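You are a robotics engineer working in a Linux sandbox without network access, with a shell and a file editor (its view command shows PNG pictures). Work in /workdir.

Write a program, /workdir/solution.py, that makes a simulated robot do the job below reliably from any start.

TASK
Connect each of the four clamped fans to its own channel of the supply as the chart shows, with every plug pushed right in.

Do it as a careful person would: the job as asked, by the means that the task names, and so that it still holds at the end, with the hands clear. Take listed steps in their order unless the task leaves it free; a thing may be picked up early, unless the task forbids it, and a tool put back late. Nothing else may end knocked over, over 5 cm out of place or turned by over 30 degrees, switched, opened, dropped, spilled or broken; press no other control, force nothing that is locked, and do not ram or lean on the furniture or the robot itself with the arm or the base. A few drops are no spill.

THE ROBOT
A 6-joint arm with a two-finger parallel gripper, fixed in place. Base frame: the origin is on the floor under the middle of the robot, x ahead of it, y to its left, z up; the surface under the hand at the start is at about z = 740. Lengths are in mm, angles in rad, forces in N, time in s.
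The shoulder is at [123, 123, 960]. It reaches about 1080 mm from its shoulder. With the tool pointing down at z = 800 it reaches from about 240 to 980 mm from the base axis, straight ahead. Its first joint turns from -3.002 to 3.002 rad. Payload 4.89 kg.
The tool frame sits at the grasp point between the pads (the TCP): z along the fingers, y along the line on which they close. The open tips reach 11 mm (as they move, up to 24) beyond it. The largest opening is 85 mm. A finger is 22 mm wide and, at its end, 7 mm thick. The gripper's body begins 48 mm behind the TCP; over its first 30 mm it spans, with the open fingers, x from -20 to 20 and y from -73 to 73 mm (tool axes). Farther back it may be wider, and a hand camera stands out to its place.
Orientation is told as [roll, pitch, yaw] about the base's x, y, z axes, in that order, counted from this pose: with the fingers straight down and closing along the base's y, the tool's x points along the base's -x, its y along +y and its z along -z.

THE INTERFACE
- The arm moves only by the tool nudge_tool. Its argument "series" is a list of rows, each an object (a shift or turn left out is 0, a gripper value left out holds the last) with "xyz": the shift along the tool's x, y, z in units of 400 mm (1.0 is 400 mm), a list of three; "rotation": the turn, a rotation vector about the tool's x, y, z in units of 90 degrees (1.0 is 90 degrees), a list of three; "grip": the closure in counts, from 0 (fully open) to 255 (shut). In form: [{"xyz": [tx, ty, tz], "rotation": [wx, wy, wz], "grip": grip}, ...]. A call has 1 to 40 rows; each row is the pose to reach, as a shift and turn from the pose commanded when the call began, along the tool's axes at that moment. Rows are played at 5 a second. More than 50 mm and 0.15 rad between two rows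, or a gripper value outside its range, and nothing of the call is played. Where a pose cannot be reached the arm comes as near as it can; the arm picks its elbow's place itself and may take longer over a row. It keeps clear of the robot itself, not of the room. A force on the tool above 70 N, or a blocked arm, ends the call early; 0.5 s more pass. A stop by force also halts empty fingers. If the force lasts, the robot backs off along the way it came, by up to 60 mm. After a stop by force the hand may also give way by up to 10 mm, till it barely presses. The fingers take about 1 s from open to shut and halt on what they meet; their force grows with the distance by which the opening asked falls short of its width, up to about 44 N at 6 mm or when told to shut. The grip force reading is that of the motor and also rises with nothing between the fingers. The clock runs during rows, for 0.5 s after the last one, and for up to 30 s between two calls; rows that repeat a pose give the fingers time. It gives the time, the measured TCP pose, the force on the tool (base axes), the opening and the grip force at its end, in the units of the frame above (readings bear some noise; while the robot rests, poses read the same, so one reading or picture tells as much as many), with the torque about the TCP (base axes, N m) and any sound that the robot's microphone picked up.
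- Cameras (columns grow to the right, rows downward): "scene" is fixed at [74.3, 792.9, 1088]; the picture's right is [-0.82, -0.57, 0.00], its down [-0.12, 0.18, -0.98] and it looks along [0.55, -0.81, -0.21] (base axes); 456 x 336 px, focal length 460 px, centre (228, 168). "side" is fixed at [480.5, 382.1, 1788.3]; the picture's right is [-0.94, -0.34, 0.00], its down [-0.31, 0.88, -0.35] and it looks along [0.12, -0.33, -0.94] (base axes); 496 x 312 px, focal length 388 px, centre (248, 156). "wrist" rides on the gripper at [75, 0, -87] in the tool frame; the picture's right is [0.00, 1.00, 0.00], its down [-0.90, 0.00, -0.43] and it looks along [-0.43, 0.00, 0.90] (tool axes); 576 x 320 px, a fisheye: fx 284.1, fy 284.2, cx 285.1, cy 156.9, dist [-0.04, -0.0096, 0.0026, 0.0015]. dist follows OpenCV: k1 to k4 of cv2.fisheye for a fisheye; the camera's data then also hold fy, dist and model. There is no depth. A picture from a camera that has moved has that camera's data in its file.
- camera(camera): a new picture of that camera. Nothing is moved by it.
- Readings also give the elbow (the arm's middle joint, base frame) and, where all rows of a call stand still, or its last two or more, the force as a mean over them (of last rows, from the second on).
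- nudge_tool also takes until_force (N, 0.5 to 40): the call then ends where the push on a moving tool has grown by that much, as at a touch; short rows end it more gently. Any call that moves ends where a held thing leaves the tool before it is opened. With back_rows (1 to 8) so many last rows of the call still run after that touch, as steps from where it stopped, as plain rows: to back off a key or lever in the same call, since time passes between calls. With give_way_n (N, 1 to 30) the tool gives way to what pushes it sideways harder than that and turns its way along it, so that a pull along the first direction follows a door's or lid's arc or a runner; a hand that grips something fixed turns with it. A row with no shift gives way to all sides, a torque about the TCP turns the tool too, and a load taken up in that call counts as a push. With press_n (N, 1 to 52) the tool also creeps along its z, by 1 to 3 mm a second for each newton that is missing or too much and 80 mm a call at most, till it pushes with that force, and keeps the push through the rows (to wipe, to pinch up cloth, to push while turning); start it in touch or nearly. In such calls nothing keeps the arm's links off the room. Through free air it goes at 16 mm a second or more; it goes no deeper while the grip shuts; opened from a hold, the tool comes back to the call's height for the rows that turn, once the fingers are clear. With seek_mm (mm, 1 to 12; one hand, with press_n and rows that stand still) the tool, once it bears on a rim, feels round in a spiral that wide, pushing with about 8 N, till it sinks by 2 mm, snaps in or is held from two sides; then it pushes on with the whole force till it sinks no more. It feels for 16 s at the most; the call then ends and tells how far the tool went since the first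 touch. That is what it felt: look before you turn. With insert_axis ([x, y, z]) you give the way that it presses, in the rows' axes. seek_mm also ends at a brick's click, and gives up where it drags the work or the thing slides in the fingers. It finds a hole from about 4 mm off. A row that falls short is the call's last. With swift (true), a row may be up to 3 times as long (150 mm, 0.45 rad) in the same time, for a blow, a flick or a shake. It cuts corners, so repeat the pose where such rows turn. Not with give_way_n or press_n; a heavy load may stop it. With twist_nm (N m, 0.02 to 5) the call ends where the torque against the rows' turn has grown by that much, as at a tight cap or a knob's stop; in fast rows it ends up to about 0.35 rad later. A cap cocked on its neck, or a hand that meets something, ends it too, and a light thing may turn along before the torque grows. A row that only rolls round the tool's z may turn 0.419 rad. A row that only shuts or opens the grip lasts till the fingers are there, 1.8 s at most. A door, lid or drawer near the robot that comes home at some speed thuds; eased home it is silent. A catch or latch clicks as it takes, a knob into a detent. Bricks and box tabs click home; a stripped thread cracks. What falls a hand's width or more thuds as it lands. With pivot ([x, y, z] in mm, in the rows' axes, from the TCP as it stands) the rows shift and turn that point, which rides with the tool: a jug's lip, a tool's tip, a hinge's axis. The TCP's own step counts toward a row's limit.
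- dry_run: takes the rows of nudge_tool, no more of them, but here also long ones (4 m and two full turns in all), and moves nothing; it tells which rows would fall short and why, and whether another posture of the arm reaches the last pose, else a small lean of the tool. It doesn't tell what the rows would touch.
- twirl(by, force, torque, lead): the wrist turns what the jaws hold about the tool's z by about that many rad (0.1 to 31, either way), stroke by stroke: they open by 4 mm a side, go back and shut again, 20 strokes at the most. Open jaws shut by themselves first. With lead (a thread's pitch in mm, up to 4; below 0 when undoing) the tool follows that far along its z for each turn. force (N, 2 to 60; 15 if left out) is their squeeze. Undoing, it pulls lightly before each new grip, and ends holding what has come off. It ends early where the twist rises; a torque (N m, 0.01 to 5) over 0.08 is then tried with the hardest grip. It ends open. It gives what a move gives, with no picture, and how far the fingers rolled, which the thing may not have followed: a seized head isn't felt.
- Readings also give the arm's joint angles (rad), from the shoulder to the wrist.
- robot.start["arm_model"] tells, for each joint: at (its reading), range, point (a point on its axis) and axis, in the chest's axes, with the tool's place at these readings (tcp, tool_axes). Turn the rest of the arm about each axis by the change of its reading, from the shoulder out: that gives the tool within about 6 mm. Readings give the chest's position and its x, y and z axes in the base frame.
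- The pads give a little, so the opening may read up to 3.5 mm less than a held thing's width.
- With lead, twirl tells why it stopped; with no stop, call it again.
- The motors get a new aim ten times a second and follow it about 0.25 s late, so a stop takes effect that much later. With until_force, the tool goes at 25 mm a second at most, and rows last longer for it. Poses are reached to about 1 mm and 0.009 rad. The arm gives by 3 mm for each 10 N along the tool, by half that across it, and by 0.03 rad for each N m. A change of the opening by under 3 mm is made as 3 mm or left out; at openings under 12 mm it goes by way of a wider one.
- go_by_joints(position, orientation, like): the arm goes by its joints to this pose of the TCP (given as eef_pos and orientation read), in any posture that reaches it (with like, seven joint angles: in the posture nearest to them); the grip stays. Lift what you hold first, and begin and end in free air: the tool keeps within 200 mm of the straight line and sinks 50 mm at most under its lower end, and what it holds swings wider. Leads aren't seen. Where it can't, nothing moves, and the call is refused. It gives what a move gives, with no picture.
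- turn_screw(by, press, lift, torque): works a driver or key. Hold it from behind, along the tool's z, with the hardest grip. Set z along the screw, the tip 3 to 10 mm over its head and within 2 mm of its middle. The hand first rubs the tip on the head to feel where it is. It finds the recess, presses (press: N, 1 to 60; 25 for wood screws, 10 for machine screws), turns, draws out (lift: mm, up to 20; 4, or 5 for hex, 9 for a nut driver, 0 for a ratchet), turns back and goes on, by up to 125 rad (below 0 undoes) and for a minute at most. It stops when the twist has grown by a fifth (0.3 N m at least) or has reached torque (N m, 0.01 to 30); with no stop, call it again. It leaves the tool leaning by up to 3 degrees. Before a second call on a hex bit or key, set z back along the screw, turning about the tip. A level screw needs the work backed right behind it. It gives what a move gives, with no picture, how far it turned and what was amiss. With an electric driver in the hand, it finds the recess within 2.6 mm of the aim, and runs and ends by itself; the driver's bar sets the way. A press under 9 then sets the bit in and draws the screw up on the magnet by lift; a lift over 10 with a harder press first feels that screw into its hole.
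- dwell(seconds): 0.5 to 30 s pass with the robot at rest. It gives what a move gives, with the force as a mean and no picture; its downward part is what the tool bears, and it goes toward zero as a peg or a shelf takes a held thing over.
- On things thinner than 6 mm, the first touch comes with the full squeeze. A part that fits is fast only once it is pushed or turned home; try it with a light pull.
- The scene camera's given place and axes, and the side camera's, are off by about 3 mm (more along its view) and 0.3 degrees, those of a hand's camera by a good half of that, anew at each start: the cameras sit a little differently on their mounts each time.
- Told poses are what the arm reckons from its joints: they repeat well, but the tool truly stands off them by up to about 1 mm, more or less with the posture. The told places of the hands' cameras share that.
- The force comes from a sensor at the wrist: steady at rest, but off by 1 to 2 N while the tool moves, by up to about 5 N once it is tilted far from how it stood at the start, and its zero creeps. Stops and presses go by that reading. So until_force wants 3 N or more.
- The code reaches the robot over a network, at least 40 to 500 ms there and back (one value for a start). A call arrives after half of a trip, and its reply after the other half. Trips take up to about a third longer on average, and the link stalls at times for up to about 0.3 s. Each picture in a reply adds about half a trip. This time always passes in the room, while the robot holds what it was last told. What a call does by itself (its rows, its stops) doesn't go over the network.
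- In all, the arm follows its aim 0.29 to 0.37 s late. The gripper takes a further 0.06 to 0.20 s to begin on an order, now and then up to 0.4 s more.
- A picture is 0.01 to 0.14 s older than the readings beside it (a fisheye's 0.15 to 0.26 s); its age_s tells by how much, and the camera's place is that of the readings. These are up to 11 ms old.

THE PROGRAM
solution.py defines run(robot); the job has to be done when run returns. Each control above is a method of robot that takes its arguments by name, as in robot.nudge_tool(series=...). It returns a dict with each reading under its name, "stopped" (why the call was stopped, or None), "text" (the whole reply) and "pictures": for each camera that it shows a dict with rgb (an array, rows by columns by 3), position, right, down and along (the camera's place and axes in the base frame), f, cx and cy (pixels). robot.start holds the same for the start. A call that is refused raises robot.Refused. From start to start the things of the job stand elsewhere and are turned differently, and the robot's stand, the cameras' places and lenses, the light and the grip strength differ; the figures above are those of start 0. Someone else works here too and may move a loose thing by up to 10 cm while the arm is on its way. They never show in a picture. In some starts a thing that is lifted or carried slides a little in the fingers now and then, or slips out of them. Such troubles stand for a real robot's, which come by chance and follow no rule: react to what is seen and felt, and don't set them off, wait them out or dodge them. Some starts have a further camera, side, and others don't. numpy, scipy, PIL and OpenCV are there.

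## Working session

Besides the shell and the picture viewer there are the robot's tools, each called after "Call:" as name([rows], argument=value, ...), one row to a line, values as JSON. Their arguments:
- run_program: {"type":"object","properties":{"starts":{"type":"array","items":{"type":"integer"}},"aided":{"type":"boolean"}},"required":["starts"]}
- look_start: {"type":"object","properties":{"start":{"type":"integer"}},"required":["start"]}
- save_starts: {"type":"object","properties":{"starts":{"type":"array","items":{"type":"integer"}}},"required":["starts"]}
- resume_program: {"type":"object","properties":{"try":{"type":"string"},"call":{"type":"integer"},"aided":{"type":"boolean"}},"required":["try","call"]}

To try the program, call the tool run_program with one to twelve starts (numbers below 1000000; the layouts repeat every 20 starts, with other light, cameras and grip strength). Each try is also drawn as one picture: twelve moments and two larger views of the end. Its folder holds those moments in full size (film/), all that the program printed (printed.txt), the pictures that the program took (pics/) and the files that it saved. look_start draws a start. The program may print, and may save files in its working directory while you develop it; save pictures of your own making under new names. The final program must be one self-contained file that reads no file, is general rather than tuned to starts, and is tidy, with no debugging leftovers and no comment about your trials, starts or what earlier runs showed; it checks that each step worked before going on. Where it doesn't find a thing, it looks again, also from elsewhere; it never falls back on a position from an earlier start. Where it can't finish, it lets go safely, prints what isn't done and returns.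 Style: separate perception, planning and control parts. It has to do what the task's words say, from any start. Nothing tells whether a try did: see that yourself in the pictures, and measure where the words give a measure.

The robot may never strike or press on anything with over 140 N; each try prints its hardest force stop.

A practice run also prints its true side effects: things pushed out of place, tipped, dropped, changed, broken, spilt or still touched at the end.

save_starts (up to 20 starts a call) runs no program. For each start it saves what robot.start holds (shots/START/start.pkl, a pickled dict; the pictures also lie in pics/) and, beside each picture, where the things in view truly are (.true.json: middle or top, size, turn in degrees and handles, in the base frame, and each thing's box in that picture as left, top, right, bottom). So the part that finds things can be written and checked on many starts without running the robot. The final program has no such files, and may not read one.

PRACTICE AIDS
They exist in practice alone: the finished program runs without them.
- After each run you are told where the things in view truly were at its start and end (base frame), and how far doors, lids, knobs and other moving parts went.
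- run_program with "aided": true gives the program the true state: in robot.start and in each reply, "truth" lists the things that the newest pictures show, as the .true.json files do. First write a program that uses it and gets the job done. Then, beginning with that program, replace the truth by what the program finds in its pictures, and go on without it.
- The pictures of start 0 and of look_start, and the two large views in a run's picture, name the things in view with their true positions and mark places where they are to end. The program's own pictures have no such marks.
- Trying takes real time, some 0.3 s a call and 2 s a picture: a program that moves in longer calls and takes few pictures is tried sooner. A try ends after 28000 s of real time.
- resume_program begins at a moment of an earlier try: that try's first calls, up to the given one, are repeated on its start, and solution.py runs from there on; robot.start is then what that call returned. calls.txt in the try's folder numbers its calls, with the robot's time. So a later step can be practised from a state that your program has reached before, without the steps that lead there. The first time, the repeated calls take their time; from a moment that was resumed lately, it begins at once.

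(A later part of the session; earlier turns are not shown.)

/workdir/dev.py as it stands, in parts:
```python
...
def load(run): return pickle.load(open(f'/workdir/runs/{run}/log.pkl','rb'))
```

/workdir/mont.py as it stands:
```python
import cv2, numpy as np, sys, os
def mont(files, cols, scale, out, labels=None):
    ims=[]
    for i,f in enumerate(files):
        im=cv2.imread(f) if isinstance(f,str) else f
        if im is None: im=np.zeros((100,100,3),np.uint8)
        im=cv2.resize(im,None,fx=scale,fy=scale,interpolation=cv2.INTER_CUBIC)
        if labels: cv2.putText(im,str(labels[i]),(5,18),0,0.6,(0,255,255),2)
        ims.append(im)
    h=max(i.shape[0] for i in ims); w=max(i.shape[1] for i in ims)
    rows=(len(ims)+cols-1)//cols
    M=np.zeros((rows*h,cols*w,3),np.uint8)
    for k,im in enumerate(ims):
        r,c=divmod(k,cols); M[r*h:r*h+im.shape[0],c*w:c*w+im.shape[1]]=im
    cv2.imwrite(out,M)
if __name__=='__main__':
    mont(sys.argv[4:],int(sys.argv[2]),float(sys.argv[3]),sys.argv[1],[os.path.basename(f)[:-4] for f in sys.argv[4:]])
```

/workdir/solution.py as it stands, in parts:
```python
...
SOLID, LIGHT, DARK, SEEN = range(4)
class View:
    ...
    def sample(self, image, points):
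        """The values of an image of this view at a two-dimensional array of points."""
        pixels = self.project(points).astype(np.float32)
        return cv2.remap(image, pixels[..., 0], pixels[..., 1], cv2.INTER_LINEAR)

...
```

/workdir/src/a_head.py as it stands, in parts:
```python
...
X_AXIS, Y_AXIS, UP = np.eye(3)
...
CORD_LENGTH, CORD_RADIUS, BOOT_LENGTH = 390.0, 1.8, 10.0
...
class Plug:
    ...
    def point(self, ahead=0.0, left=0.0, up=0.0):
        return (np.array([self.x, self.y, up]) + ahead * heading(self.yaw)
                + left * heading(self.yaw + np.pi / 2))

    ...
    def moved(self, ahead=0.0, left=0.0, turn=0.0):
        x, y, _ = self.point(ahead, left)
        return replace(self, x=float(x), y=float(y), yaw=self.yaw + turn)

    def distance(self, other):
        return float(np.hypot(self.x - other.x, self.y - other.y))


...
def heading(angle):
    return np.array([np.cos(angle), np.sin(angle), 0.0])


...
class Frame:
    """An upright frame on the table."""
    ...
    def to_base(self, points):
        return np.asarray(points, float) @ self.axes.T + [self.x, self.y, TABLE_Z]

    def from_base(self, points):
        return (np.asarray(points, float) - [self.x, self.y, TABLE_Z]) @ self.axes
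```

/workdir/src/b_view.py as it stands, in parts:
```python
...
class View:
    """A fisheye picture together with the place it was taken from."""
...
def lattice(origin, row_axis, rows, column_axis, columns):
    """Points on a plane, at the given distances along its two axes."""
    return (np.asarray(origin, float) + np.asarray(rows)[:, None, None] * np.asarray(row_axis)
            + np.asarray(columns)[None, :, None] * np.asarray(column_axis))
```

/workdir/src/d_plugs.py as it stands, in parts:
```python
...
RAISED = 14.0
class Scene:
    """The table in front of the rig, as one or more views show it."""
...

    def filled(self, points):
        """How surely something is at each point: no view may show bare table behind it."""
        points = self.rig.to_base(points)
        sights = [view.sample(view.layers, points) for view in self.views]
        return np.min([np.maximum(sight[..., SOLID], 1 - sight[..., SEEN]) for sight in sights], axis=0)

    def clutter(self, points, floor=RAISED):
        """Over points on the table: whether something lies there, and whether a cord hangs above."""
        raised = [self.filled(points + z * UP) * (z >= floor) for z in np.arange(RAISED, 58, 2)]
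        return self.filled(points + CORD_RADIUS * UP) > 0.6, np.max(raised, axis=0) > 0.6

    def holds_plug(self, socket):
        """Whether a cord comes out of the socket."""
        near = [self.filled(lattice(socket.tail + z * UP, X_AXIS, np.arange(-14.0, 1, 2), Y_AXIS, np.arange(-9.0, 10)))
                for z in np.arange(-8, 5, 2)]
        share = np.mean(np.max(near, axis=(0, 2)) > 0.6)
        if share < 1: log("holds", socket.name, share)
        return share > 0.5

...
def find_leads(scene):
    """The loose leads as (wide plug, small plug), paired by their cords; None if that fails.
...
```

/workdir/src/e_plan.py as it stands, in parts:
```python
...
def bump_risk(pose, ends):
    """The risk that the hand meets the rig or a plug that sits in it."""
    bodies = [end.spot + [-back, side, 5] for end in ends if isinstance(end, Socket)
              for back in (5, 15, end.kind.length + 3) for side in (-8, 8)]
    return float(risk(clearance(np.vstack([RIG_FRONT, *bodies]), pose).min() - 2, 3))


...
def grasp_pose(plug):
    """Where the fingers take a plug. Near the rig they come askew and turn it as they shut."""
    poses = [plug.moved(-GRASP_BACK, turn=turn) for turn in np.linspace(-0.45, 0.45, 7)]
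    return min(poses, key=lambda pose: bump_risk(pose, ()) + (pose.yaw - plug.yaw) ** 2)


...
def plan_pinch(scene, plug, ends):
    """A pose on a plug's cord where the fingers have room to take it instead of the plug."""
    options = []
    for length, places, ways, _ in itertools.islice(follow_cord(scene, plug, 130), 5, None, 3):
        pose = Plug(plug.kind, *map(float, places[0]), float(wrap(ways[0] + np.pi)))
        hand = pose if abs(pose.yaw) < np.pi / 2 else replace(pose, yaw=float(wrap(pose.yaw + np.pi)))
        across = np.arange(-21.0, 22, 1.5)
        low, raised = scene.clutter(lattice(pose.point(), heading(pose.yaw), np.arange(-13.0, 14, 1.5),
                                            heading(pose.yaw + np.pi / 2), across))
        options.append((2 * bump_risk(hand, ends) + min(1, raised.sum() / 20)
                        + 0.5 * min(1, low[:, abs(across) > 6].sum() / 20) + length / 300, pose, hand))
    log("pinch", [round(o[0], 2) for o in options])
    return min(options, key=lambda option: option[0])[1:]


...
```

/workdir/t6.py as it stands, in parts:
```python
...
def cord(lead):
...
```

```bash
cd /workdir && cat src/h_job.py dev_tail.py dev.py t10.py
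```

```text
# --------------------------------------------------------------------------------------
# Control: the job
# --------------------------------------------------------------------------------------

LOOKOUTS = ((720, 0, 1100), (650, 200, 1150), (650, -200, 1150), (850, 0, 1150), (520, 0, 1150))
# Places to look from, in the rig's frame: x, y, z of the tool, its yaw and its lean.
CHART_LOOK = (-40, 0, 260, 0.0, 0.9)
SOCKET_LOOKS = ((-50, 0, 150, 0.0, 0.6), (-50, 212, 130, 0.0, 0.6), (-10, 100, 160, -0.4, 0.3),
                (-10, -100, 160, 0.4, 0.3), (-50, -212, 130, 0.0, 0.6))
TABLE_LOOKS = ((-45, -170, 300, 0.0, -0.25), (-255, -170, 343, 0.0, -0.05),
               (-255, 170, 343, 0.0, -0.05), (-45, 170, 300, 0.0, -0.25))
OTHER_ANGLES = ((0, 0, 0), (-15, 40, 25), (10, -45, 15), (-30, -15, 40))

CARRY_HEIGHT, CLEAR_HEIGHT = 68.0, 104.0
TOUCH_FORCE, PUSH_FORCE = 4.0, 26.0
AIM_OFFSETS = ((0, 0), (0, 0), (0, 1.6), (0, -1.6), (1.5, 0), (-1.5, 0))
MOST_ROUNDS = 45


class Unfinished(Exception):
    """The job can't go on."""


class Job:
    def __init__(self, robot):
        self.arm = Arm(robot)
        self.rig = self.chart = self.scene = None
        self.leads, self.unseen = [], set()
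        self.misses = collections.Counter()
        self.table_level, self.midline = FINGER_TIP, 0.0

    def work(self):
        self.read_rig()
        self.sort_leads()
        self.feel_table()
        pressed = False
        for _ in range(MOST_ROUNDS):
            self.survey()
            if any(isinstance(end, Plug) for end in self.ends):
                self.connect_one()
                pressed = False
            elif not pressed:
                pressed = self.press_all_home()
            else:
                return
        raise Unfinished("too many attempts")

    @property
    def ends(self):
        return list(itertools.chain(*self.leads))

    def open_fans(self):
        return [fan.name for fan in FANS if [(self.chart or {}).get(fan), fan] not in self.leads]

    # ---- moving in the rig's frame ----

    def go(self, pose, height, **options):
        """Takes the fingers to a pose, with their tips at a height over the table."""
        return self.arm.move(self.rig.to_base(pose.point(up=self.table_level + height)),
                             tool_axes(self.rig.yaw + pose.yaw), **options)

    @property
    def place(self):
        """The fingertips' place in the rig's frame."""
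        return self.rig.from_base(self.arm.position) - self.table_level * UP

    def rise(self, height=CLEAR_HEIGHT):
        if self.place[2] < height - 3:
            self.arm.shift((height - self.place[2]) * UP, step=25)

    def look_from(self, looks, offset):
        views = []
        for x, y, z, yaw, lean in looks:
            self.arm.move(self.rig.to_base(np.add([x, y, z], offset)), tool_axes(self.rig.yaw + yaw, lean), gap=WIDE_OPEN)
            views.append(self.arm.look())
        return views

    # ---- finding out how things stand ----

    def read_rig(self):
        """Finds the supply, measures the sockets and reads the chart."""
        tag("rig")
        for lookout, offset in zip(LOOKOUTS, itertools.cycle(OTHER_ANGLES)):
            self.arm.move(lookout, tool_axes(0, 0.35), gap=WIDE_OPEN)
            self.rig = find_supply(self.arm.look())
            if self.rig is None:
                continue
            chart_view, *socket_views = self.look_from((CHART_LOOK,) + SOCKET_LOOKS, offset)
            fit = fit_rig(socket_views, self.rig)
            if fit is not None:
                self.rig, self.arm.mount = fit
                chart_view.remount(self.arm.mount)
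                self.chart = read_chart(chart_view, socket_views[0], self.rig)
                if self.chart is not None:
                    return
        raise Unfinished("the supply, the fans or the chart could not be made out")

    def sort_leads(self):
        """Finds the plugs and which two belong to each lead."""
        tag("survey")
        for offset in OTHER_ANGLES:
            self.scene = Scene(self.look_from(TABLE_LOOKS, offset), self.rig)
            self.leads = find_leads(self.scene) or []
            if self.leads:
                return
        raise Unfinished("the four leads could not be made out")

    def feel_table(self):
        """Touches a bare spot with shut fingers, to learn their height and their line in the picture."""
        tag("feel")
        x, y, _ = plan_free_spot(self.scene, -140 * X_AXIS)
        spot = Plug(SMALL, x, y, 0.0)
        self.go(spot, 40, gap=SHUT)
        self.go(spot, 8, step=5, until_force=TOUCH_FORCE)
        self.midline = float(np.clip(find_midline(self.arm.look(), self.arm.position, self.arm.axes), -3, 3))
        if not self.go(spot, -5, step=1.5, until_force=TOUCH_FORCE) and abs(self.place[2]) < 2.5:
            self.table_level += self.place[2]
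        log("table", self.table_level, "midline", self.midline)
        self.rise()

    def survey(self):
        """Looks over the table and brings the ends of the leads up to date."""
        tag("survey")
        for offset in OTHER_ANGLES:
            self.scene = Scene(self.look_from(TABLE_LOOKS, offset), self.rig)
            self.unseen = set()
            for side, kind in enumerate((WIDE, SMALL)):
                loose = [lead for lead in self.leads
                         if isinstance(lead[side], Plug) or not self.scene.holds_plug(lead[side])]
                if not loose:
                    continue
                known = [lead[side] if isinstance(lead[side], Plug) else fallen_from(lead[side]) for lead in loose]
                for lead, plug in zip(loose, match_plugs(known, find_all_plugs(self.scene, kind))):
                    if plug is not None:
                        lead[side] = plug
                    elif isinstance(lead[side], Plug):
                        self.unseen.add(lead[side])
            log("leads", " | ".join(" ".join(f"[{e.y:.0f}]" if isinstance(e, Socket) else f"({e.x:.0f},{e.y:.0f},{np.degrees(e.yaw):.0f};{e.score:.2f})" for e in lead) for lead in self.leads), self.unseen)
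            if not self.unseen:
                return
        if all(isinstance(end, Socket) or end in self.unseen for end in self.ends):
            raise Unfinished("a plug is nowhere to be seen")

    # ---- one plug ----

    def connect_one(self):
        """Takes the plug that should go next and plugs it in, or else brings it to a better place."""
        handicaps = {plug: 0.5 * plan_landings(self.scene, plug, self.ends)[0][0] + 0.1 * self.misses[index, side]
                     for index, lead in enumerate(self.leads) for side, plug in enumerate(lead)
                     if isinstance(plug, Plug) and plug not in self.unseen}
        index, side, socket = plan_next(self.leads, self.chart, handicaps)
        lead, misses = self.leads[index], self.misses[index, side]
        plug = self.look_closely(lead[side])
        if plug is None:
            note("moved")
            self.misses[index, side] += 0.25
            return
        self.misses[index, side] += 1
        other = lead[1 - side]
        landings = plan_landings(self.scene, plug, self.ends)
        log("take", plug, "to", socket.name, "turn", round(grasp_pose(plug).yaw - plug.yaw, 2), "bump", round(bump_risk(grasp_pose(plug), self.ends), 2), [(round(c, 2), a, l) for c, a, l in landings[:4]])
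        note(f"{plug.kind.name[0]}{socket.y:.0f}")
        if bump_risk(grasp_pose(plug), self.ends) > 0.6 and int(misses) % 3 != 2 or int(misses) % 4 == 3:
            lead[side] = self.haul(plug, other)
        elif self.take(plug, *landings[0 if int(misses) % 4 < 2 else 1][1:], high=int(misses) % 2 == 1):
            lead[side] = socket if self.insert(socket) else self.put_aside(plug.kind, other)
        self.rise()

    def look_closely(self, plug):
        tag("hover")
        self.go(plug.moved(25), CLEAR_HEIGHT, gap=plug.kind.width + 2 * SIDE_ROOM)
        view = self.arm.look()
        self.scene = Scene(self.scene.views + [view], self.rig)
        return find_plug_again(Scene([view], self.rig), plug)

    def holds(self, kind):
        return abs(self.arm.gap - kind.width) < 1.8

    def lower(self, pose, height):
        """Brings the fingers straight down, gently; tells whether they got about that low."""
        if self.go(pose, height + 10, step=5, until_force=TOUCH_FORCE) \
                and self.go(pose, height, step=2, until_force=TOUCH_FORCE):
            return True
        log("stopped at", self.place)
        self.arm.shift(1.0 * UP)
        return self.place[2] < height + 4.5

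    def take(self, plug, ahead, left, high):
        """Grips a plug by its sides. high: with the fingertips above cords that lie beside it."""
        pose, height = grasp_pose(plug), 4.0 if high else 1.0
        landing = pose.moved(ahead, left)
        if ahead or left: note(f"land{ahead},{left}")
        self.go(landing, CLEAR_HEIGHT - 10)
        if left:
            self.lower(landing, WIDE.height + 2)
            self.go(pose, self.place[2], step=5, until_force=2 * TOUCH_FORCE)
            landing = pose
        if not self.lower(landing, height):
            note("BLOCKED")
            return False
        if ahead:
            self.go(pose, self.place[2], step=5, until_force=2 * TOUCH_FORCE)
        self.arm.set_gap(SHUT)
        if not self.holds(plug.kind):
            note(f"GAP{self.arm.gap:.1f}")
            self.arm.set_gap(plug.kind.width + 2 * SIDE_ROOM)
        return self.holds(plug.kind)

    def see_tip(self, kind, guess):
        """The held plug's tip in the tool's frame as the picture shows it, or None.

        The guess gives the level on which it is looked for.
        """
        view, position, axes = self.arm.look(), self.arm.position, self.arm.axes
        found = find_tip(view, position + axes @ guess + kind.tip_height / 2 * UP, -axes[:, 0], kind)
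        return None if found is None else (axes.T @ (found - kind.tip_height / 2 * UP - position), axes.T @ (found - view.origin))

    def bring_tip(self, tip, target, **options):
        """Moves the tool so that the held plug's tip comes to a point of the rig's frame."""
        return self.arm.move(self.rig.to_base(target) - self.arm.axes @ tip, **options)

    def insert(self, socket):
        """Carries the plug just gripped to a socket and pushes it home; tells whether it went in."""
        kind = socket.kind
        tag("held")
        tip = np.array([-GRASP_BACK - kind.length / 2 - kind.tip_length, self.midline,
                        self.table_level + self.place[2] - kind.height / 2])
        seen = self.see_tip(kind, tip)
        tip = tip if seen is None else seen[0]
        log("tip", tip, seen is None, "height", self.place[2])
        self.rise(CARRY_HEIGHT)
        for attempt, offset in enumerate(AIM_OFFSETS):
            self.go(Plug(kind, -108.0, socket.y, 0.0), CARRY_HEIGHT, step=20)
            if not self.holds(kind):
                note("LOST")
                return False
            tag("stage")
            seen = self.see_tip(kind, tip)
            if seen is not None:
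                point, ray = seen
                tip = point + ray * (tip[0] - point[0]) / ray[0]
                tip[1] = self.midline
            log("tip", tip, seen is None)
            if not FINGER_TIP - 14 < tip[2] < FINGER_TIP + 5:
                note("ASKEW")
                return False
            depth = self.push_in(socket, tip, np.array([0.0, *offset]))
            if depth is None:
                note("LOST")
                return False
            if self.arm.heard("snap") or depth > kind.tip_length - 2:
                note(f"ok{depth:.1f}" + ("" if self.arm.heard("snap") else "NOSNAP"))
                self.let_go_seated(kind)
                return True
            note(f"MISS{depth:.1f}")
            if depth < 1.5:
                tip[0] += depth
            self.arm.shift(-18 * heading(self.rig.yaw), step=5)
        return False

    def push_in(self, socket, tip, offset):
        """Lines the tip up with a socket and pushes; gives how deep it went, or None if it is lost."""
        tag("pre")
        target = socket.spot + offset + 0.3 * UP
        self.bring_tip(tip, target - 15 * X_AXIS, step=15, settle=2)
        if not self.holds(socket.kind):
            return None
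        opening = find_opening(self.arm.look(), self.rig, socket.spot, socket.kind.opening, (3, 4))
        if opening is not None:
            target[1] = self.rig.from_base(opening)[1] + offset[1]
        self.bring_tip(tip, target - 5 * X_AXIS, step=4, until_force=TOUCH_FORCE)
        log("aim", None if opening is None else self.rig.from_base(opening) - socket.spot, "err", self.rig.from_base(self.arm.position + self.arm.axes @ tip) - target)
        self.bring_tip(tip, target + (socket.kind.tip_length + 10) * X_AXIS, step=1, until_force=PUSH_FORCE)
        return self.rig.from_base(self.arm.position + self.arm.axes @ tip)[0] if self.holds(socket.kind) else None

    def let_go_seated(self, kind):
        self.arm.move(self.arm.position - 0.3 * heading(self.rig.yaw))
        self.arm.set_gap(kind.width + 10)

    def put_aside(self, kind, other):
        """Lays what the fingers hold on a clear spot; gives the plug as it is then expected to lie."""
        x, y, _ = self.place
        spot = Plug(kind, float(x), float(y), 0.0)
        if self.arm.gap > 1.5:
            x, y, _ = plan_free_spot(self.scene, self.place, other)
            spot = Plug(kind, float(x), float(y), 0.0)
            self.rise(CARRY_HEIGHT)
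            self.go(spot, CARRY_HEIGHT, step=20)
            self.lower(spot, 2.0)
        self.arm.set_gap(kind.width + 2 * SIDE_ROOM)
        return spot

    def haul(self, plug, other):
        """Draws a plug that the hand can't get at to a clear spot by its cord."""
        note("HAUL")
        pose, hand = plan_pinch(self.scene, plug, self.ends)
        self.go(hand, CLEAR_HEIGHT - 10, gap=18)
        if not self.lower(hand, 0.3):
            return plug
        self.arm.set_gap(SHUT)
        tag("pinch"); self.arm.look()  #DEV
        log("pinched", self.arm.gap)
        if self.arm.gap < 3 * CORD_RADIUS:
            x, y, _ = plan_free_spot(self.scene, plug.point() - 90 * X_AXIS, other)
            spot = replace(plug, x=float(x), y=float(y), yaw=0.0)
            end = spot.moved(-plug.distance(pose), turn=float(wrap(hand.yaw - pose.yaw)))
            self.go(replace(hand, x=hand.x - 45), 8, step=10)
            self.rise(CARRY_HEIGHT)
            self.go(end, CARRY_HEIGHT, step=20)
            self.lower(end, 2.0)
            plug = spot
        self.arm.set_gap(18)
        return plug

    # ---- the last check ----

    def press_all_home(self):
        """Takes each seated plug once more and pushes it, in case later work has eased it out."""
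        all_there = True
        for socket in sorted(self.ends, key=lambda end: -end.y):
            kind = socket.kind
            pose, height = Plug(kind, -kind.length / 2 - GRASP_BACK - 1, socket.y - self.midline, 0.0), socket.spot[2] - kind.height / 2
            self.go(pose, CLEAR_HEIGHT - 15, gap=kind.width + (12 if kind is WIDE else 24))
            if self.lower(pose, height):
                self.arm.set_gap(SHUT)
            if self.holds(kind):
                self.arm.shift(13 * heading(self.rig.yaw), step=1.5, until_force=PUSH_FORCE)
                log("pressed", socket.name, self.place)
                if self.arm.heard("snap"): note("RESNAP")
                self.let_go_seated(kind)
            else:
                note(f"EMPTY{self.arm.gap:.1f}")
                lead = next(lead for lead in self.leads if socket in lead)
                lead[lead.index(socket)] = fallen_from(socket)
                all_there = False
                self.arm.set_gap(kind.width + 12)
            self.rise(CLEAR_HEIGHT - 15)
        self.rise()
        return all_there

    def stand_clear(self):
        """Puts down whatever is held and lifts the hand away."""
        if self.scene is not None and self.place[2] < CLEAR_HEIGHT:
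            if self.arm.grip == GRIP_COUNTS[0]:
                self.put_aside(WIDE, None)
            self.rise(2 * CLEAR_HEIGHT)


def fallen_from(socket):
    return Plug(socket.kind, -25.0, socket.y, 0.0)


def run(robot):
    job = Job(robot)
    try:
        job.work()
        print("All four fans are connected as the chart shows.")
    except (Unfinished, robot.Refused) as trouble:
        job.stand_clear()
        print(f"Not done: {trouble}. Not connected: {', '.join(job.open_fans()) or 'none'}.")

# ---- development wrapper ----
import pickle as _pickle, time as _time, traceback as _tb
np.set_printoptions(precision=2, suppress=True, linewidth=200)
_LOG=[]; _TAG=['']
_F=open('trace.txt','w')
def _p(*a): print(*a,file=_F,flush=True)
def log(*a): _p('   ',*a)
_NOTES=[]
def note(t): _NOTES.append(t); _p('    NOTE',t)
def tag(t): _TAG[0]=t
class _Rec:
    def __init__(s,r):
        s._r=r; s.start=r.start; s.Refused=r.Refused; s.last=r.start; s.n=0
    def __getattr__(s,name):
        f=getattr(s._r,name)
        def call(**kw):
            l=f(**kw); s.n+=1
            if name=='camera':
                _LOG.append(dict(name=_TAG[0],n=s.n,pic=l['pictures'][kw['camera']],p=np.array(s.last['eef_pos']),o=s.last['orientation'],gap=s.last['finger_gap'],truth=l.get('truth')))
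                tr=l.get('truth')
                _p(f'[{s.n}] pic {len(_LOG)-1} {_TAG[0]}')
            elif 'eef_pos' in l:
                s.last=l
                _p(f"[{s.n}] t={l['t']} {l['eef_pos']} {l['orientation']} F{l['force']} gap {l['finger_gap']} {l.get('heard','')} {(l['stopped'] or '')[:70]}")
            return l
        return call
_run=run
def run(robot):
    t=_time.time()
    try: _run(_Rec(robot))
    finally:
        _pickle.dump(_LOG,open('log.pkl','wb')); print('real',round(_time.time()-t),'cpu',round(_time.process_time()))
        print(' '.join(_NOTES))
        for l in _SUM: print(l)
_SUM=[]
import pickle,time,glob,sys
log=print
def tag(t): pass
note=print
for f in sorted(glob.glob('/workdir/src/*.py')): exec(compile(open(f).read(),f,'exec'))
from mont import mont
np.set_printoptions(precision=2,suppress=True,linewidth=200)
def load(run): return pickle.load(open(f'/workdir/runs/{run}/log.pkl','rb'))
exec(open('dev.py').read())
rigs=pickle.load(open('rigs.pkl','rb'))
chart=dict(zip(FANS,[CHANNELS[i] for i in (2,0,1,4)]))
for s in (12,18):
    L=load(f'008_start{s}'); rig=Frame(*rigs[s][:3]); sc=Scene([View(l['pic'],rigs[s][3]) for l in L[7:11]],rig)
    t=time.time(); leads=find_leads(sc); print(time.time()-t)
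    ends=list(itertools.chain(*leads)); H={}
    for p in ends:
        l=plan_landings(sc,p,ends); H[p]=l[0][0]/2; print(p.kind,round(p.x),round(p.y),[(round(c,2),a,b) for c,a,b in l[:3]])
    print(time.time()-t); print(plan_next(leads,chart,H)); print(time.time()-t); print(plan_free_spot(sc,-140*X_AXIS)); print(plan_pinch(sc,ends[0],ends)); print(time.time()-t)
```

```bash
cd /workdir && cat > t11.py <<'EOF'
exec(open('dev.py').read())
rigs=pickle.load(open('rigs.pkl','rb'))
s=int(sys.argv[1])
L=load(f'008_start{s}'); rig=Frame(*rigs[s][:3]); sc=Scene([View(l['pic'],rigs[s][3]) for l in L[7:11]],rig)
leads=find_leads(sc); ends=list(itertools.chain(*leads)); ims=[]
for plug in ends:
    pose, side = grasp_pose(plug), plug.kind.width / 2
    along, across = np.arange(-66.0, 67, 1.5), np.arange(-81.0, 82, 1.5)
    points = lattice(pose.point(), heading(pose.yaw), along, heading(pose.yaw + np.pi / 2), across)
    lengthwise = (points - plug.point()) @ heading(plug.yaw)
    aside = abs((points - plug.point()) @ heading(plug.yaw + np.pi / 2))
    hs=np.arange(2,58,2); F=np.array([sc.filled(points+z*UP)>0.6 for z in hs])
    top=(F*hs[:,None,None]).max(axis=0)
    im=cv2.applyColorMap(np.uint8(top*6.0.__float__()).clip(0,255),cv2.COLORMAP_TURBO)[::-1,::-1,::-1]
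    ims.append(cv2.resize(im,None,fx=3,fy=3,interpolation=cv2.INTER_NEAREST))
    i=np.argmin(abs(along)); print(plug.kind, top[i,54-12:54+13])
from PIL import Image
Image.fromarray(np.vstack([np.hstack(ims[:4]),np.hstack(ims[4:])])).save('v/a.png')
EOF
python t11.py 12
```

```text
pairs (1, 0, 2, 3) [11.47 11.48 11.13 10.13] [44.54 55.64]
wide [ 0  0  0  0  0  0  0  8 12 16 20 24 28 24 20 18 14 10  0  0  0  0  0  0  0]
small [ 0  0  0  0  0  0  0  6  8 10 14 16 20 22 24 26 16  8  0  0  0  0  0  0  0]
wide [ 0  0  0  0  0  0  0  8 12 16 22 24 22 20 16 14 12  8  0  0  0  0  0  0  0]
small [ 0  0  0  0  0  0  0 12 24 22 20 18 16 14 12 10  8  0  0  0  0  0  0  0  0]
wide [ 0  0  0  0  0  0  0 12 16 18 22 22 20 18 16 12  8  0  0  0  0  0  0  0  0]
small [ 0  0  0  0  0  0  0 12 20 20 18 18 16 14 12 10  8  0  0  0  0  0  0  0  0]
wide [ 0  0  0  0  0  0  0  0  8 12 14 16 18 20 22 24 18 14  0  0  0  0  0  0  0]
small [ 0  0  0  0  0  0  0  6  8 10 12 14 16 18 20 20 20  0  0  0  0  0  0  0  0]
```

View /workdir/v/a.png

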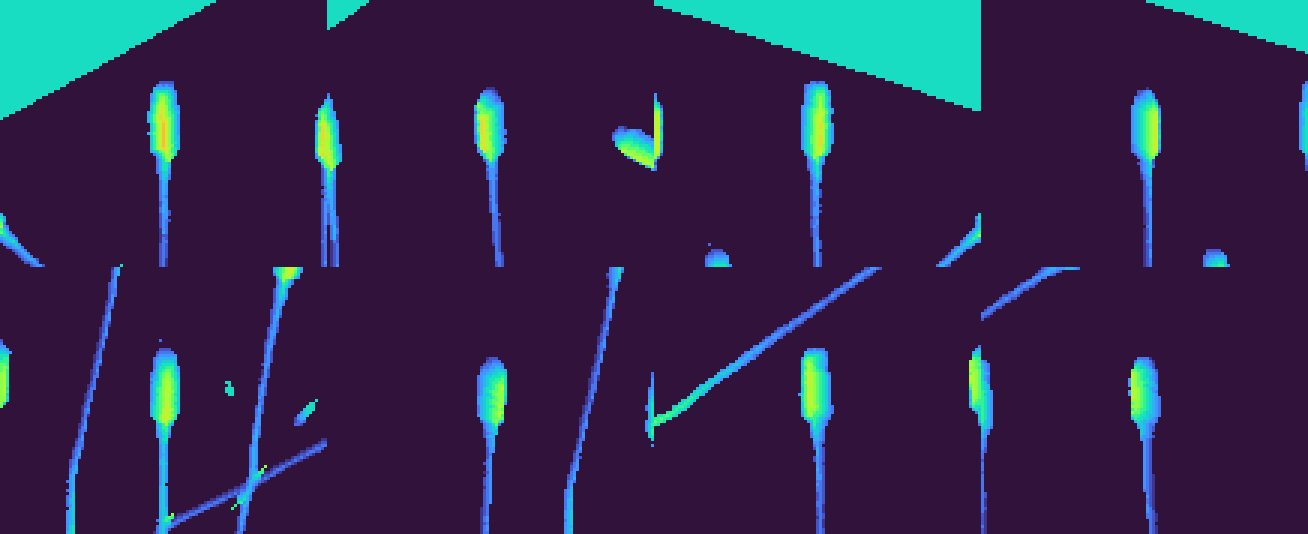

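View /workdir/start0/pics/000_side.png

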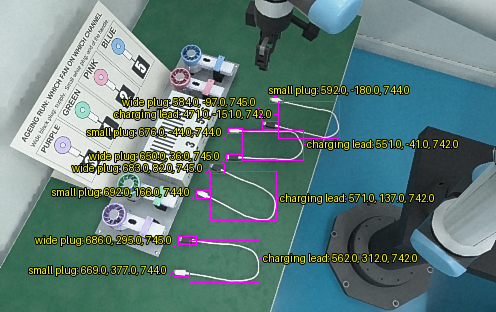

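```bash
cd /workdir && python - <<'EOF'
import re
def sub(f,a,b):
    s=open(f).read(); assert s.count(a)==1,(f,a,s.count(a)); open(f,'w').write(s.replace(a,b))
sub('src/a_head.py','''    def distance(self, other):
''','''    def covers(self, points):
        """Whether points lie on or right beside the plug and the straight start of its cord."""
        offset = points - self.point()
        ahead, aside = offset @ heading(self.yaw), abs(offset @ heading(self.yaw + np.pi / 2))
        on_body = (abs(ahead) < self.kind.length / 2 + 14) & (aside < self.kind.width / 2 + 4)
        return on_body | ((ahead < 0) & (aside < 7))

    def distance(self, other):
''')
sub('src/d_plugs.py','''    def filled(self, points):
        """How surely something is at each point: no view may show bare table behind it."""
        points = self.rig.to_base(points)
        sights = [view.sample(view.layers, points) for view in self.views]
        return np.min([np.maximum(sight[..., SOLID], 1 - sight[..., SEEN]) for sight in sights], axis=0)

    def clutter(self, points, floor=RAISED):
        """Over points on the table: whether something lies there, and whether a cord hangs above."""
        raised = [self.filled(points + z * UP) * (z >= floor) for z in np.arange(RAISED, 58, 2)]
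        return self.filled(points + CORD_RADIUS * UP) > 0.6, np.max(raised, axis=0) > 0.6
''','''    def filled(self, points, besides=None):
        """Whether something is at each point: no view may show bare table behind it.

        besides: a plug that doesn't count, even where it fills the sight past a point.
        """
        possible, shown = True, besides is None
        for view in self.views:
            layers = view.sample(view.layers, self.rig.to_base(points))
            solid, seen = layers[..., SOLID] > 0.6, layers[..., SEEN] > 0.5
            possible = possible & (solid | ~seen)
            if besides is not None:
                rays = points - self.rig.from_base(view.origin)
                behind = points - rays * (points[..., 2:] - besides.kind.height / 2) / rays[..., 2:]
                shown = shown | (seen & ~besides.covers(behind))
        return possible & shown

    def clutter(self, points, besides=None):
        """Over points on the table: whether something lies there, and whether a cord hangs above."""
        raised = [self.filled(points + z * UP, besides) for z in np.arange(RAISED, 58, 2)]
        return self.filled(points + CORD_RADIUS * UP, besides), np.any(raised, axis=0)
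''')
sub('src/d_plugs.py','share = np.mean(np.max(near, axis=(0, 2)) > 0.6)','share = np.mean(np.any(near, axis=(0, 2)))')
sub('src/e_plan.py','''    lengthwise = (points - plug.point()) @ heading(plug.yaw)
    aside = abs((points - plug.point()) @ heading(plug.yaw + np.pi / 2))
    on_body = abs(lengthwise) < plug.kind.length / 2 + 14
    own = np.where(on_body, side + 3, np.where(lengthwise < 0, 7, 0)) - aside
    low, raised = scene.clutter(points, floor=np.where(own > 0, 8 + 2.5 * own, 0))
    low &= own <= 0
''','''    low, raised = scene.clutter(points, besides=plug)
''')
EOF
python t10.py; cat src/*.py dev_tail.py > solution.py
```

```text
pairs (1, 0, 2, 3) [11.47 11.48 11.13 10.13] [44.54 55.64]
5.868509769439697
wide -58 -38 [(np.float64(0.0), 0, 0), (np.float64(0.15), 0, -15), (np.float64(0.16), -18, 0)]
small -103 -108 [(np.float64(0.0), 0, 0), (np.float64(0.13), 18, 0), (np.float64(0.15), 0, -15)]
wide -48 62 [(np.float64(0.0), 0, 0), (np.float64(0.15), 0, 15), (np.float64(0.16), 0, -15)]
small -74 144 [(np.float64(0.0), 0, 0), (np.float64(0.13), 18, 0), (np.float64(0.15), 0, 15)]
wide -142 82 [(np.float64(0.0), 0, 0), (np.float64(0.15), 0, 15), (np.float64(0.16), -18, 0)]
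small -176 160 [(np.float64(0.0), 0, 0), (np.float64(0.13), 18, 0), (np.float64(0.15), 0, -15)]
wide -198 -92 [(np.float64(0.0), 0, 0), (np.float64(0.15), 18, 0), (np.float64(0.15), 0, -15)]
small -158 -166 [(np.float64(0.15), 32, 0), (np.float64(0.16), -18, 0), (np.float64(0.18), 48, 0)]
6.526636600494385
plan [(np.float64(0.5), 1, 0, 18.0), (np.float64(0.51), 0, 1, -170.0), (np.float64(0.58), 3, 1, -255.0), (np.float64(0.6), 3, 1, -170.0)]
(1, 0, Socket(name='channel 3', kind=wide, y=18.0))
6.95648193359375
[-162.  -24.    0.]
pinch [np.float64(0.06), np.float64(0.09), np.float64(0.37), np.float64(1.15), np.float64(1.18), np.float64(1.21), np.float64(0.64), np.float64(1.02), np.float64(1.27), np.float64(1.33), np.float64(1.26), np.float64(1.12), np.float64(1.12)]
(Plug(kind=wide, x=-94.36640863371194, y=-18.042451244344385, yaw=-0.46359877559829954, score=0.0), Plug(kind=wide, x=-94.36640863371194, y=-18.042451244344385, yaw=-0.46359877559829954, score=0.0))
7.410402297973633
pairs (3, 2, 0, 1) [10.71 10.55 10.29 10.96] [42.87 60.73]
5.778299808502197
wide -152 156 [(np.float64(0.0), 0, 0), (np.float64(0.13), 18, 0), (np.float64(0.15), 0, -15)]
small -166 236 [(np.float64(0.15), 32, 0), (np.float64(0.18), 48, 0), (np.float64(0.5), 0, 30)]
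wide -128 -178 [(np.float64(0.0), 0, 0), (np.float64(0.13), 18, 0), (np.float64(0.15), 0, -15)]
small -158 -257 [(np.float64(0.15), 32, 0), (np.float64(0.18), 48, 0), (np.float64(0.18), -32, 0)]
wide -115 -44 [(np.float64(0.0), 0, 0), (np.float64(0.13), 18, 0), (np.float64(0.15), 0, -15)]
small -84 -120 [(np.float64(0.0), 0, 0), (np.float64(0.13), 18, 0), (np.float64(0.15), 0, 15)]
wide -94 92 [(np.float64(0.0), 0, 0), (np.float64(0.13), 18, 0), (np.float64(0.15), 0, -15)]
small -61 169 [(np.float64(0.16), -18, 0), (np.float64(0.18), -32, 0), (np.float64(0.2), 0, 30)]
6.42729926109314
plan [(np.float64(0.22), 0, 0, 18.0), (np.float64(0.23), 2, 0, 54.0), (np.float64(0.29), 1, 1, -255.0), (np.float64(0.3), 0, 1, 255.0)]
(0, 0, Socket(name='channel 3', kind=wide, y=18.0))
6.898699760437012
[-142.    2.    0.]
pinch [np.float64(1.26), np.float64(1.59), np.float64(1.52), np.float64(1.65), np.float64(1.68), np.float64(1.71), np.float64(1.19), np.float64(0.27), np.float64(0.3), np.float64(0.33), np.float64(0.36), np.float64(0.39), np.float64(0.42)]
(Plug(kind=wide, x=-253.5119723999277, y=129.06695718018975, yaw=0.32943951023931994, score=0.0), Plug(kind=wide, x=-253.5119723999277, y=129.06695718018975, yaw=0.32943951023931994, score=0.0))
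7.357436180114746
```

```bash
cd /workdir && cat > t11.py <<'EOF'
exec(open('dev.py').read())
rigs=pickle.load(open('rigs.pkl','rb'))
s=int(sys.argv[1])
L=load(f'008_start{s}'); rig=Frame(*rigs[s][:3]); sc=Scene([View(l['pic'],rigs[s][3]) for l in L[7:11]],rig)
leads=find_leads(sc); ends=list(itertools.chain(*leads)); ims=[]
for plug in ends:
    pose, side = grasp_pose(plug), plug.kind.width / 2
    along, across = np.arange(-66.0, 67, 1.5), np.arange(-81.0, 82, 1.5)
    points = lattice(pose.point(), heading(pose.yaw), along, heading(pose.yaw + np.pi / 2), across)
    hs=np.arange(2,58,2); F=np.array([sc.filled(points+z*UP,plug) for z in hs])
    top=(F*hs[:,None,None]).max(axis=0)
    im=cv2.applyColorMap(np.uint8((top*6.0).clip(0,255)),cv2.COLORMAP_TURBO)[::-1,::-1,::-1]
    ims.append(cv2.resize(im,None,fx=3,fy=3,interpolation=cv2.INTER_NEAREST))
from PIL import Image
Image.fromarray(np.vstack([np.hstack(ims[:4]),np.hstack(ims[4:])])).save('v/a.png')
ims=[np.hstack([np.uint8(v.rgb[:190]),np.uint8(255*v.layers[:190,:,:3])]) for v in sc.views]
Image.fromarray(np.vstack(ims)).save('v/b.png')
EOF
python t11.py 18
```

```text
pairs (3, 2, 0, 1) [10.71 10.55 10.29 10.96] [42.87 60.73]
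```

View /workdir/v/a.png

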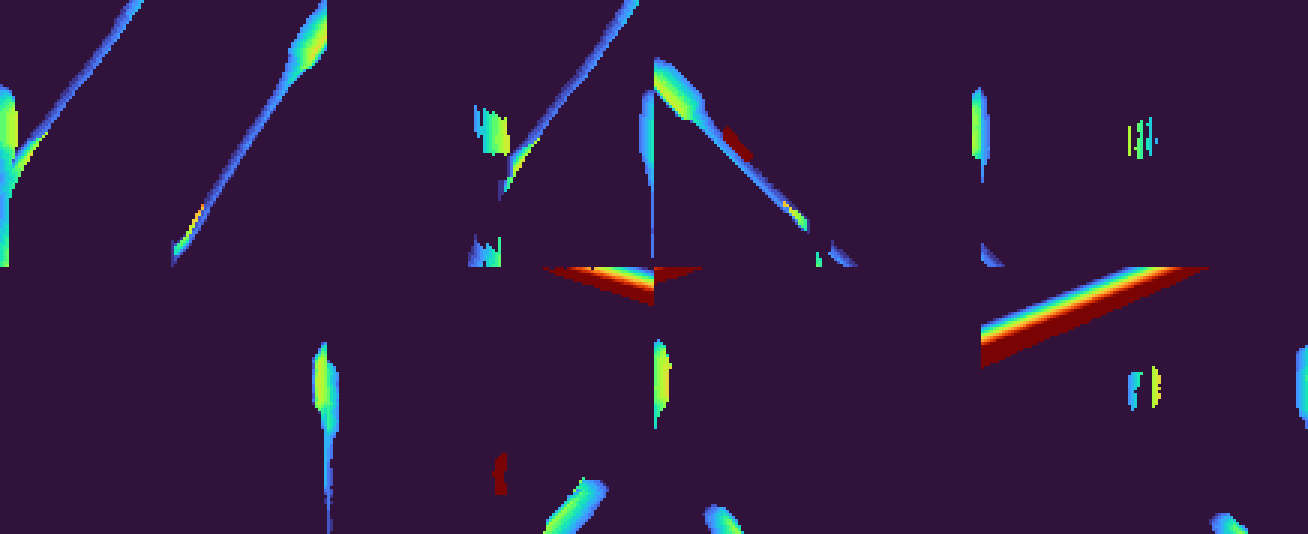

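View /workdir/v/b.png

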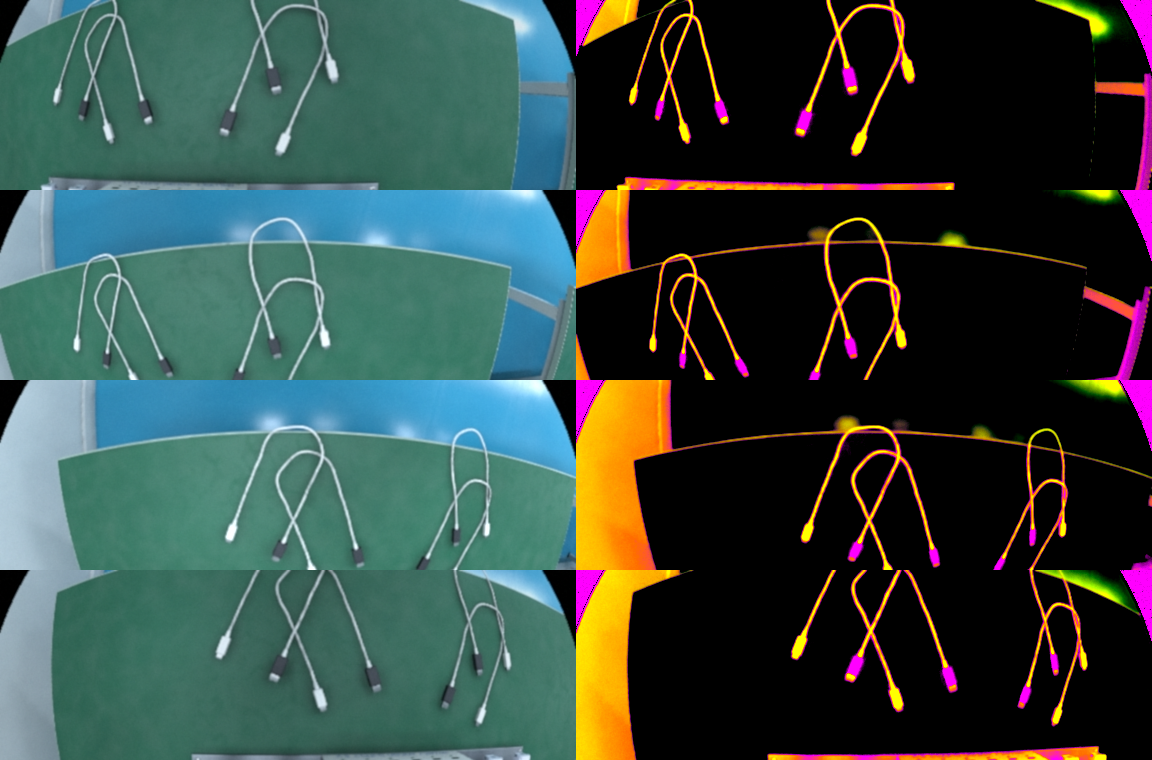

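```bash
cd /workdir && cat > ed.py <<'EOF'
def sub(f,a,b):
    f='/workdir/src/'+f if '/' not in f else f
    s=open(f).read(); assert s.count(a)==1,(f,a,s.count(a)); open(f,'w').write(s.replace(a,b))
EOF
python - <<'EOF'
from ed import sub
sub('a_head.py','''    def covers(self, points):
        """Whether points lie on or right beside the plug and the straight start of its cord."""
        offset = points - self.point()
        ahead, aside = offset @ heading(self.yaw), abs(offset @ heading(self.yaw + np.pi / 2))
        on_body = (abs(ahead) < self.kind.length / 2 + 14) & (aside < self.kind.width / 2 + 4)
        return on_body | ((ahead < 0) & (aside < 7))
''','''    def covers(self, points, margin):
        """Whether points lie within a margin of the plug or of the straight start of its cord."""
        offset = points - self.point()
        ahead, aside = offset @ heading(self.yaw), abs(offset @ heading(self.yaw + np.pi / 2)) - margin
        on_body = (abs(ahead) < self.kind.length / 2 + BOOT_LENGTH + margin) & (aside < self.kind.width / 2)
        return on_body | ((ahead < 0) & (aside < 2 * CORD_RADIUS))
''')
sub('d_plugs.py','''                shown = shown | (seen & ~besides.covers(behind))
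''','''                blur = 3 + 0.025 * np.linalg.norm(rays[..., :2], axis=-1)
                shown = shown | (seen & ~besides.covers(behind, blur))
''')
sub('e_plan.py','''        low, raised = scene.clutter(lattice(pose.point(), heading(pose.yaw), np.arange(-13.0, 14, 1.5),
                                            heading(pose.yaw + np.pi / 2), across))
        options.append((2 * bump_risk(hand, ends) + min(1, raised.sum() / 20)
                        + 0.5 * min(1, low[:, abs(across) > 6].sum() / 20) + length / 300, pose, hand))
''','''        low, raised = scene.clutter(lattice(pose.point(), heading(pose.yaw), np.arange(-13.0, 14, 1.5),
                                            heading(pose.yaw + np.pi / 2), across), besides=pose.moved(45))
        options.append((2 * bump_risk(hand, ends) + min(1, raised.sum() / 20) + 0.5 * min(1, low.sum() / 20)
                        + length / 300, pose, hand))
''')
sub('e_plan.py','''        across = np.arange(-21.0, 22, 1.5)
''','')
sub('e_plan.py','''heading(pose.yaw + np.pi / 2), across), besides''','''heading(pose.yaw + np.pi / 2), np.arange(-18.0, 19, 1.5)), besides''')
EOF
sed -i 's/^np.set_printoptions(precision=2/np.set_printoptions(legacy="1.25",precision=2/' dev.py dev_tail.py
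python t10.py; cat src/*.py dev_tail.py > solution.py
```

```text
pairs (1, 0, 2, 3) [11.47 11.48 11.13 10.13] [44.54 55.64]
6.638988494873047
wide -58 -38 [(0.0, 0, 0), (0.15, 0, -15), (0.16, -18, 0)]
small -103 -108 [(0.0, 0, 0), (0.13, 18, 0), (0.15, 0, -15)]
wide -48 62 [(0.0, 0, 0), (0.15, 0, 15), (0.16, 0, -15)]
small -74 144 [(0.0, 0, 0), (0.13, 18, 0), (0.15, 0, 15)]
wide -142 82 [(0.0, 0, 0), (0.15, 0, 15), (0.16, -18, 0)]
small -176 160 [(0.0, 0, 0), (0.13, 18, 0), (0.15, 0, -15)]
wide -198 -92 [(0.0, 0, 0), (0.15, 18, 0), (0.15, 0, -15)]
small -158 -166 [(0.0, 0, 0), (0.13, 18, 0), (0.15, 0, -15)]
7.54258394241333
plan [(0.5, 1, 0, 18.0), (0.5, 3, 1, -255.0), (0.51, 0, 1, -170.0), (0.52, 3, 1, -170.0)]
(1, 0, Socket(name='channel 3', kind=wide, y=18.0))
8.001958847045898
[-162.  -24.    0.]
pinch [0.06, 0.09, 0.12, 1.1, 1.13, 1.06, 0.49, 0.6, 0.62, 0.7, 0.84, 0.86, 0.5]
(Plug(kind=wide, x=-94.36640863371194, y=-18.042451244344385, yaw=-0.46359877559829954, score=0.0), Plug(kind=wide, x=-94.36640863371194, y=-18.042451244344385, yaw=-0.46359877559829954, score=0.0))
8.556528806686401
pairs (3, 2, 0, 1) [10.71 10.55 10.29 10.96] [42.87 60.73]
5.9870359897613525
wide -152 156 [(0.0, 0, 0), (0.13, 18, 0), (0.15, 0, -15)]
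small -166 236 [(0.13, 18, 0), (0.15, 32, 0), (0.18, 48, 0)]
wide -128 -178 [(0.0, 0, 0), (0.13, 18, 0), (0.15, 0, -15)]
small -158 -257 [(0.0, 0, 0), (0.13, 18, 0), (0.15, 0, -15)]
wide -115 -44 [(0.0, 0, 0), (0.13, 18, 0), (0.15, 0, -15)]
small -84 -120 [(0.0, 0, 0), (0.13, 18, 0), (0.15, 0, 15)]
wide -94 92 [(0.0, 0, 0), (0.13, 18, 0), (0.15, 0, -15)]
small -61 169 [(0.0, 0, 0), (0.15, 18, 0), (0.15, 0, -15)]
6.809019327163696
plan [(0.22, 0, 0, 18.0), (0.22, 1, 1, -255.0), (0.23, 2, 0, 54.0), (0.29, 0, 1, 255.0)]
(0, 0, Socket(name='channel 3', kind=wide, y=18.0))
7.2552855014801025
[-142.    2.    0.]
pinch [1.21, 1.49, 1.22, 0.8, 0.68, 0.71, 0.56, 0.27, 0.3, 0.33, 0.36, 0.39, 0.42]
(Plug(kind=wide, x=-253.5119723999277, y=129.06695718018975, yaw=0.32943951023931994, score=0.0), Plug(kind=wide, x=-253.5119723999277, y=129.06695718018975, yaw=0.32943951023931994, score=0.0))
7.772371053695679
```

Call:
run_program(starts=[0,1], aided=true)

```text
start 0: the program ran to its end; ended at 585 s after 320 calls; force stops 0; side effects: none; picture: runs/009_start0/film.png
truly, at the start (base frame, mm): charging lead middle [562.0, 312.0, 742.0]; wide plug middle [686.0, 295.0, 745.0], turned -78.0 degrees; small plug middle [669.0, 377.0, 744.0], turned -78.0 degrees; charging lead middle [571.0, 137.0, 742.0]; wide plug middle [683.0, 82.0, 745.0], turned -96.0 degrees; small plug middle [692.0, 166.0, 744.0], turned -96.0 degrees; charging lead middle [551.0, -41.0, 742.0]; wide plug middle [650.0, 36.0, 745.0], turned -72.0 degrees; small plug middle [676.0, -44.0, 744.0], turned -72.0 degrees; charging lead middle [471.0, -151.0, 742.0]; wide plug middle [584.0, -97.0, 745.0], turned -84.0 degrees; small plug middle [592.0, -180.0, 744.0], turned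 -84.0 degrees
truly, at the end (base frame, mm): charging lead middle [623.0, 187.0, 769.0]; wide plug middle [725.0, 68.0, 786.0], turned -90.0 degrees; small plug middle [725.0, 305.0, 794.0], turned -90.0 degrees; charging lead middle [612.0, 189.0, 764.0]; wide plug middle [725.0, 140.0, 786.0], turned -90.0 degrees; small plug middle [725.0, 220.0, 794.0], turned -90.0 degrees; charging lead middle [625.0, -88.0, 767.0]; wide plug middle [725.0, -4.0, 786.0], turned -90.0 degrees; small plug middle [725.0, -205.0, 794.0], turned -90.0 degrees; charging lead middle [629.0, -32.0, 770.0]; wide plug middle [725.0, 104.0, 786.0], turned -90.0 degrees; small plug middle [725.0, -120.0, 794.0], turned -90.0 degrees; channel chart middle [1021.0, 50.0, 873.0], turned -90.0 degrees
All four fans are connected as the chart shows.
real 452 cpu 58
s170 ok6.2 w90 ok7.9 w18 ok8.0 s255 ok5.6 w54 land32,0 ok7.7 s-170 ok6.6 s-255 ok7.4 w-54 land0,-30 ok8.5

start 1: the program ran to its end; ended at 1219 s after 604 calls; force stops 0; side effects: none; picture: runs/009_start1/film.png
truly, at the start (base frame, mm): charging lead middle [526.0, 260.0, 742.0]; wide plug middle [624.0, 183.0, 745.0], turned -109.0 degrees; small plug middle [650.0, 262.0, 744.0], turned -109.0 degrees; charging lead middle [474.0, 94.0, 742.0]; wide plug middle [561.0, 5.0, 745.0], turned -116.0 degrees; small plug middle [598.0, 80.0, 744.0], turned -116.0 degrees; charging lead middle [503.0, -151.0, 742.0]; wide plug middle [601.0, -73.0, 745.0], turned -71.0 degrees; small plug middle [628.0, -153.0, 744.0], turned -71.0 degrees; charging lead middle [446.0, -290.0, 742.0]; wide plug middle [551.0, -222.0, 745.0], turned -77.0 degrees; small plug middle [569.0, -304.0, 744.0], turned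 -77.0 degrees
truly, at the end (base frame, mm): charging lead middle [590.0, 30.0, 796.0]; wide plug middle [675.0, 40.0, 786.0], turned -90.0 degrees; small plug middle [675.0, 120.0, 794.0], turned -90.0 degrees; charging lead middle [622.0, -93.0, 814.0]; wide plug middle [675.0, -32.0, 786.0], turned 90.0 degrees; small plug middle [674.0, -214.0, 794.0], turned -109.0 degrees; charging lead middle [627.0, 68.0, 775.0]; wide plug middle [676.0, -34.0, 749.0], turned -20.0 degrees; small plug middle [675.0, 205.0, 794.0], turned -90.0 degrees; charging lead middle [568.0, -207.0, 767.0]; wide plug middle [674.0, -106.0, 787.0], turned -86.0 degrees; small plug middle [675.0, -305.0, 794.0], turned -90.0 degrees
Not done: too many attempts. Not connected: fan 3 from the left.
real 1056 cpu 262
s-170 ok6.8 w90 ok8.5 s170 ok6.1 s255 ok5.6 w-54 ok7.8 s-255 ok6.6 w54 land0,-48 ok8.3 moved moved moved moved moved moved moved moved w18 land0,30 ok8.9 moved moved moved moved moved moved moved moved moved moved moved moved moved moved moved moved moved moved moved moved moved moved moved moved moved moved moved moved moved
```

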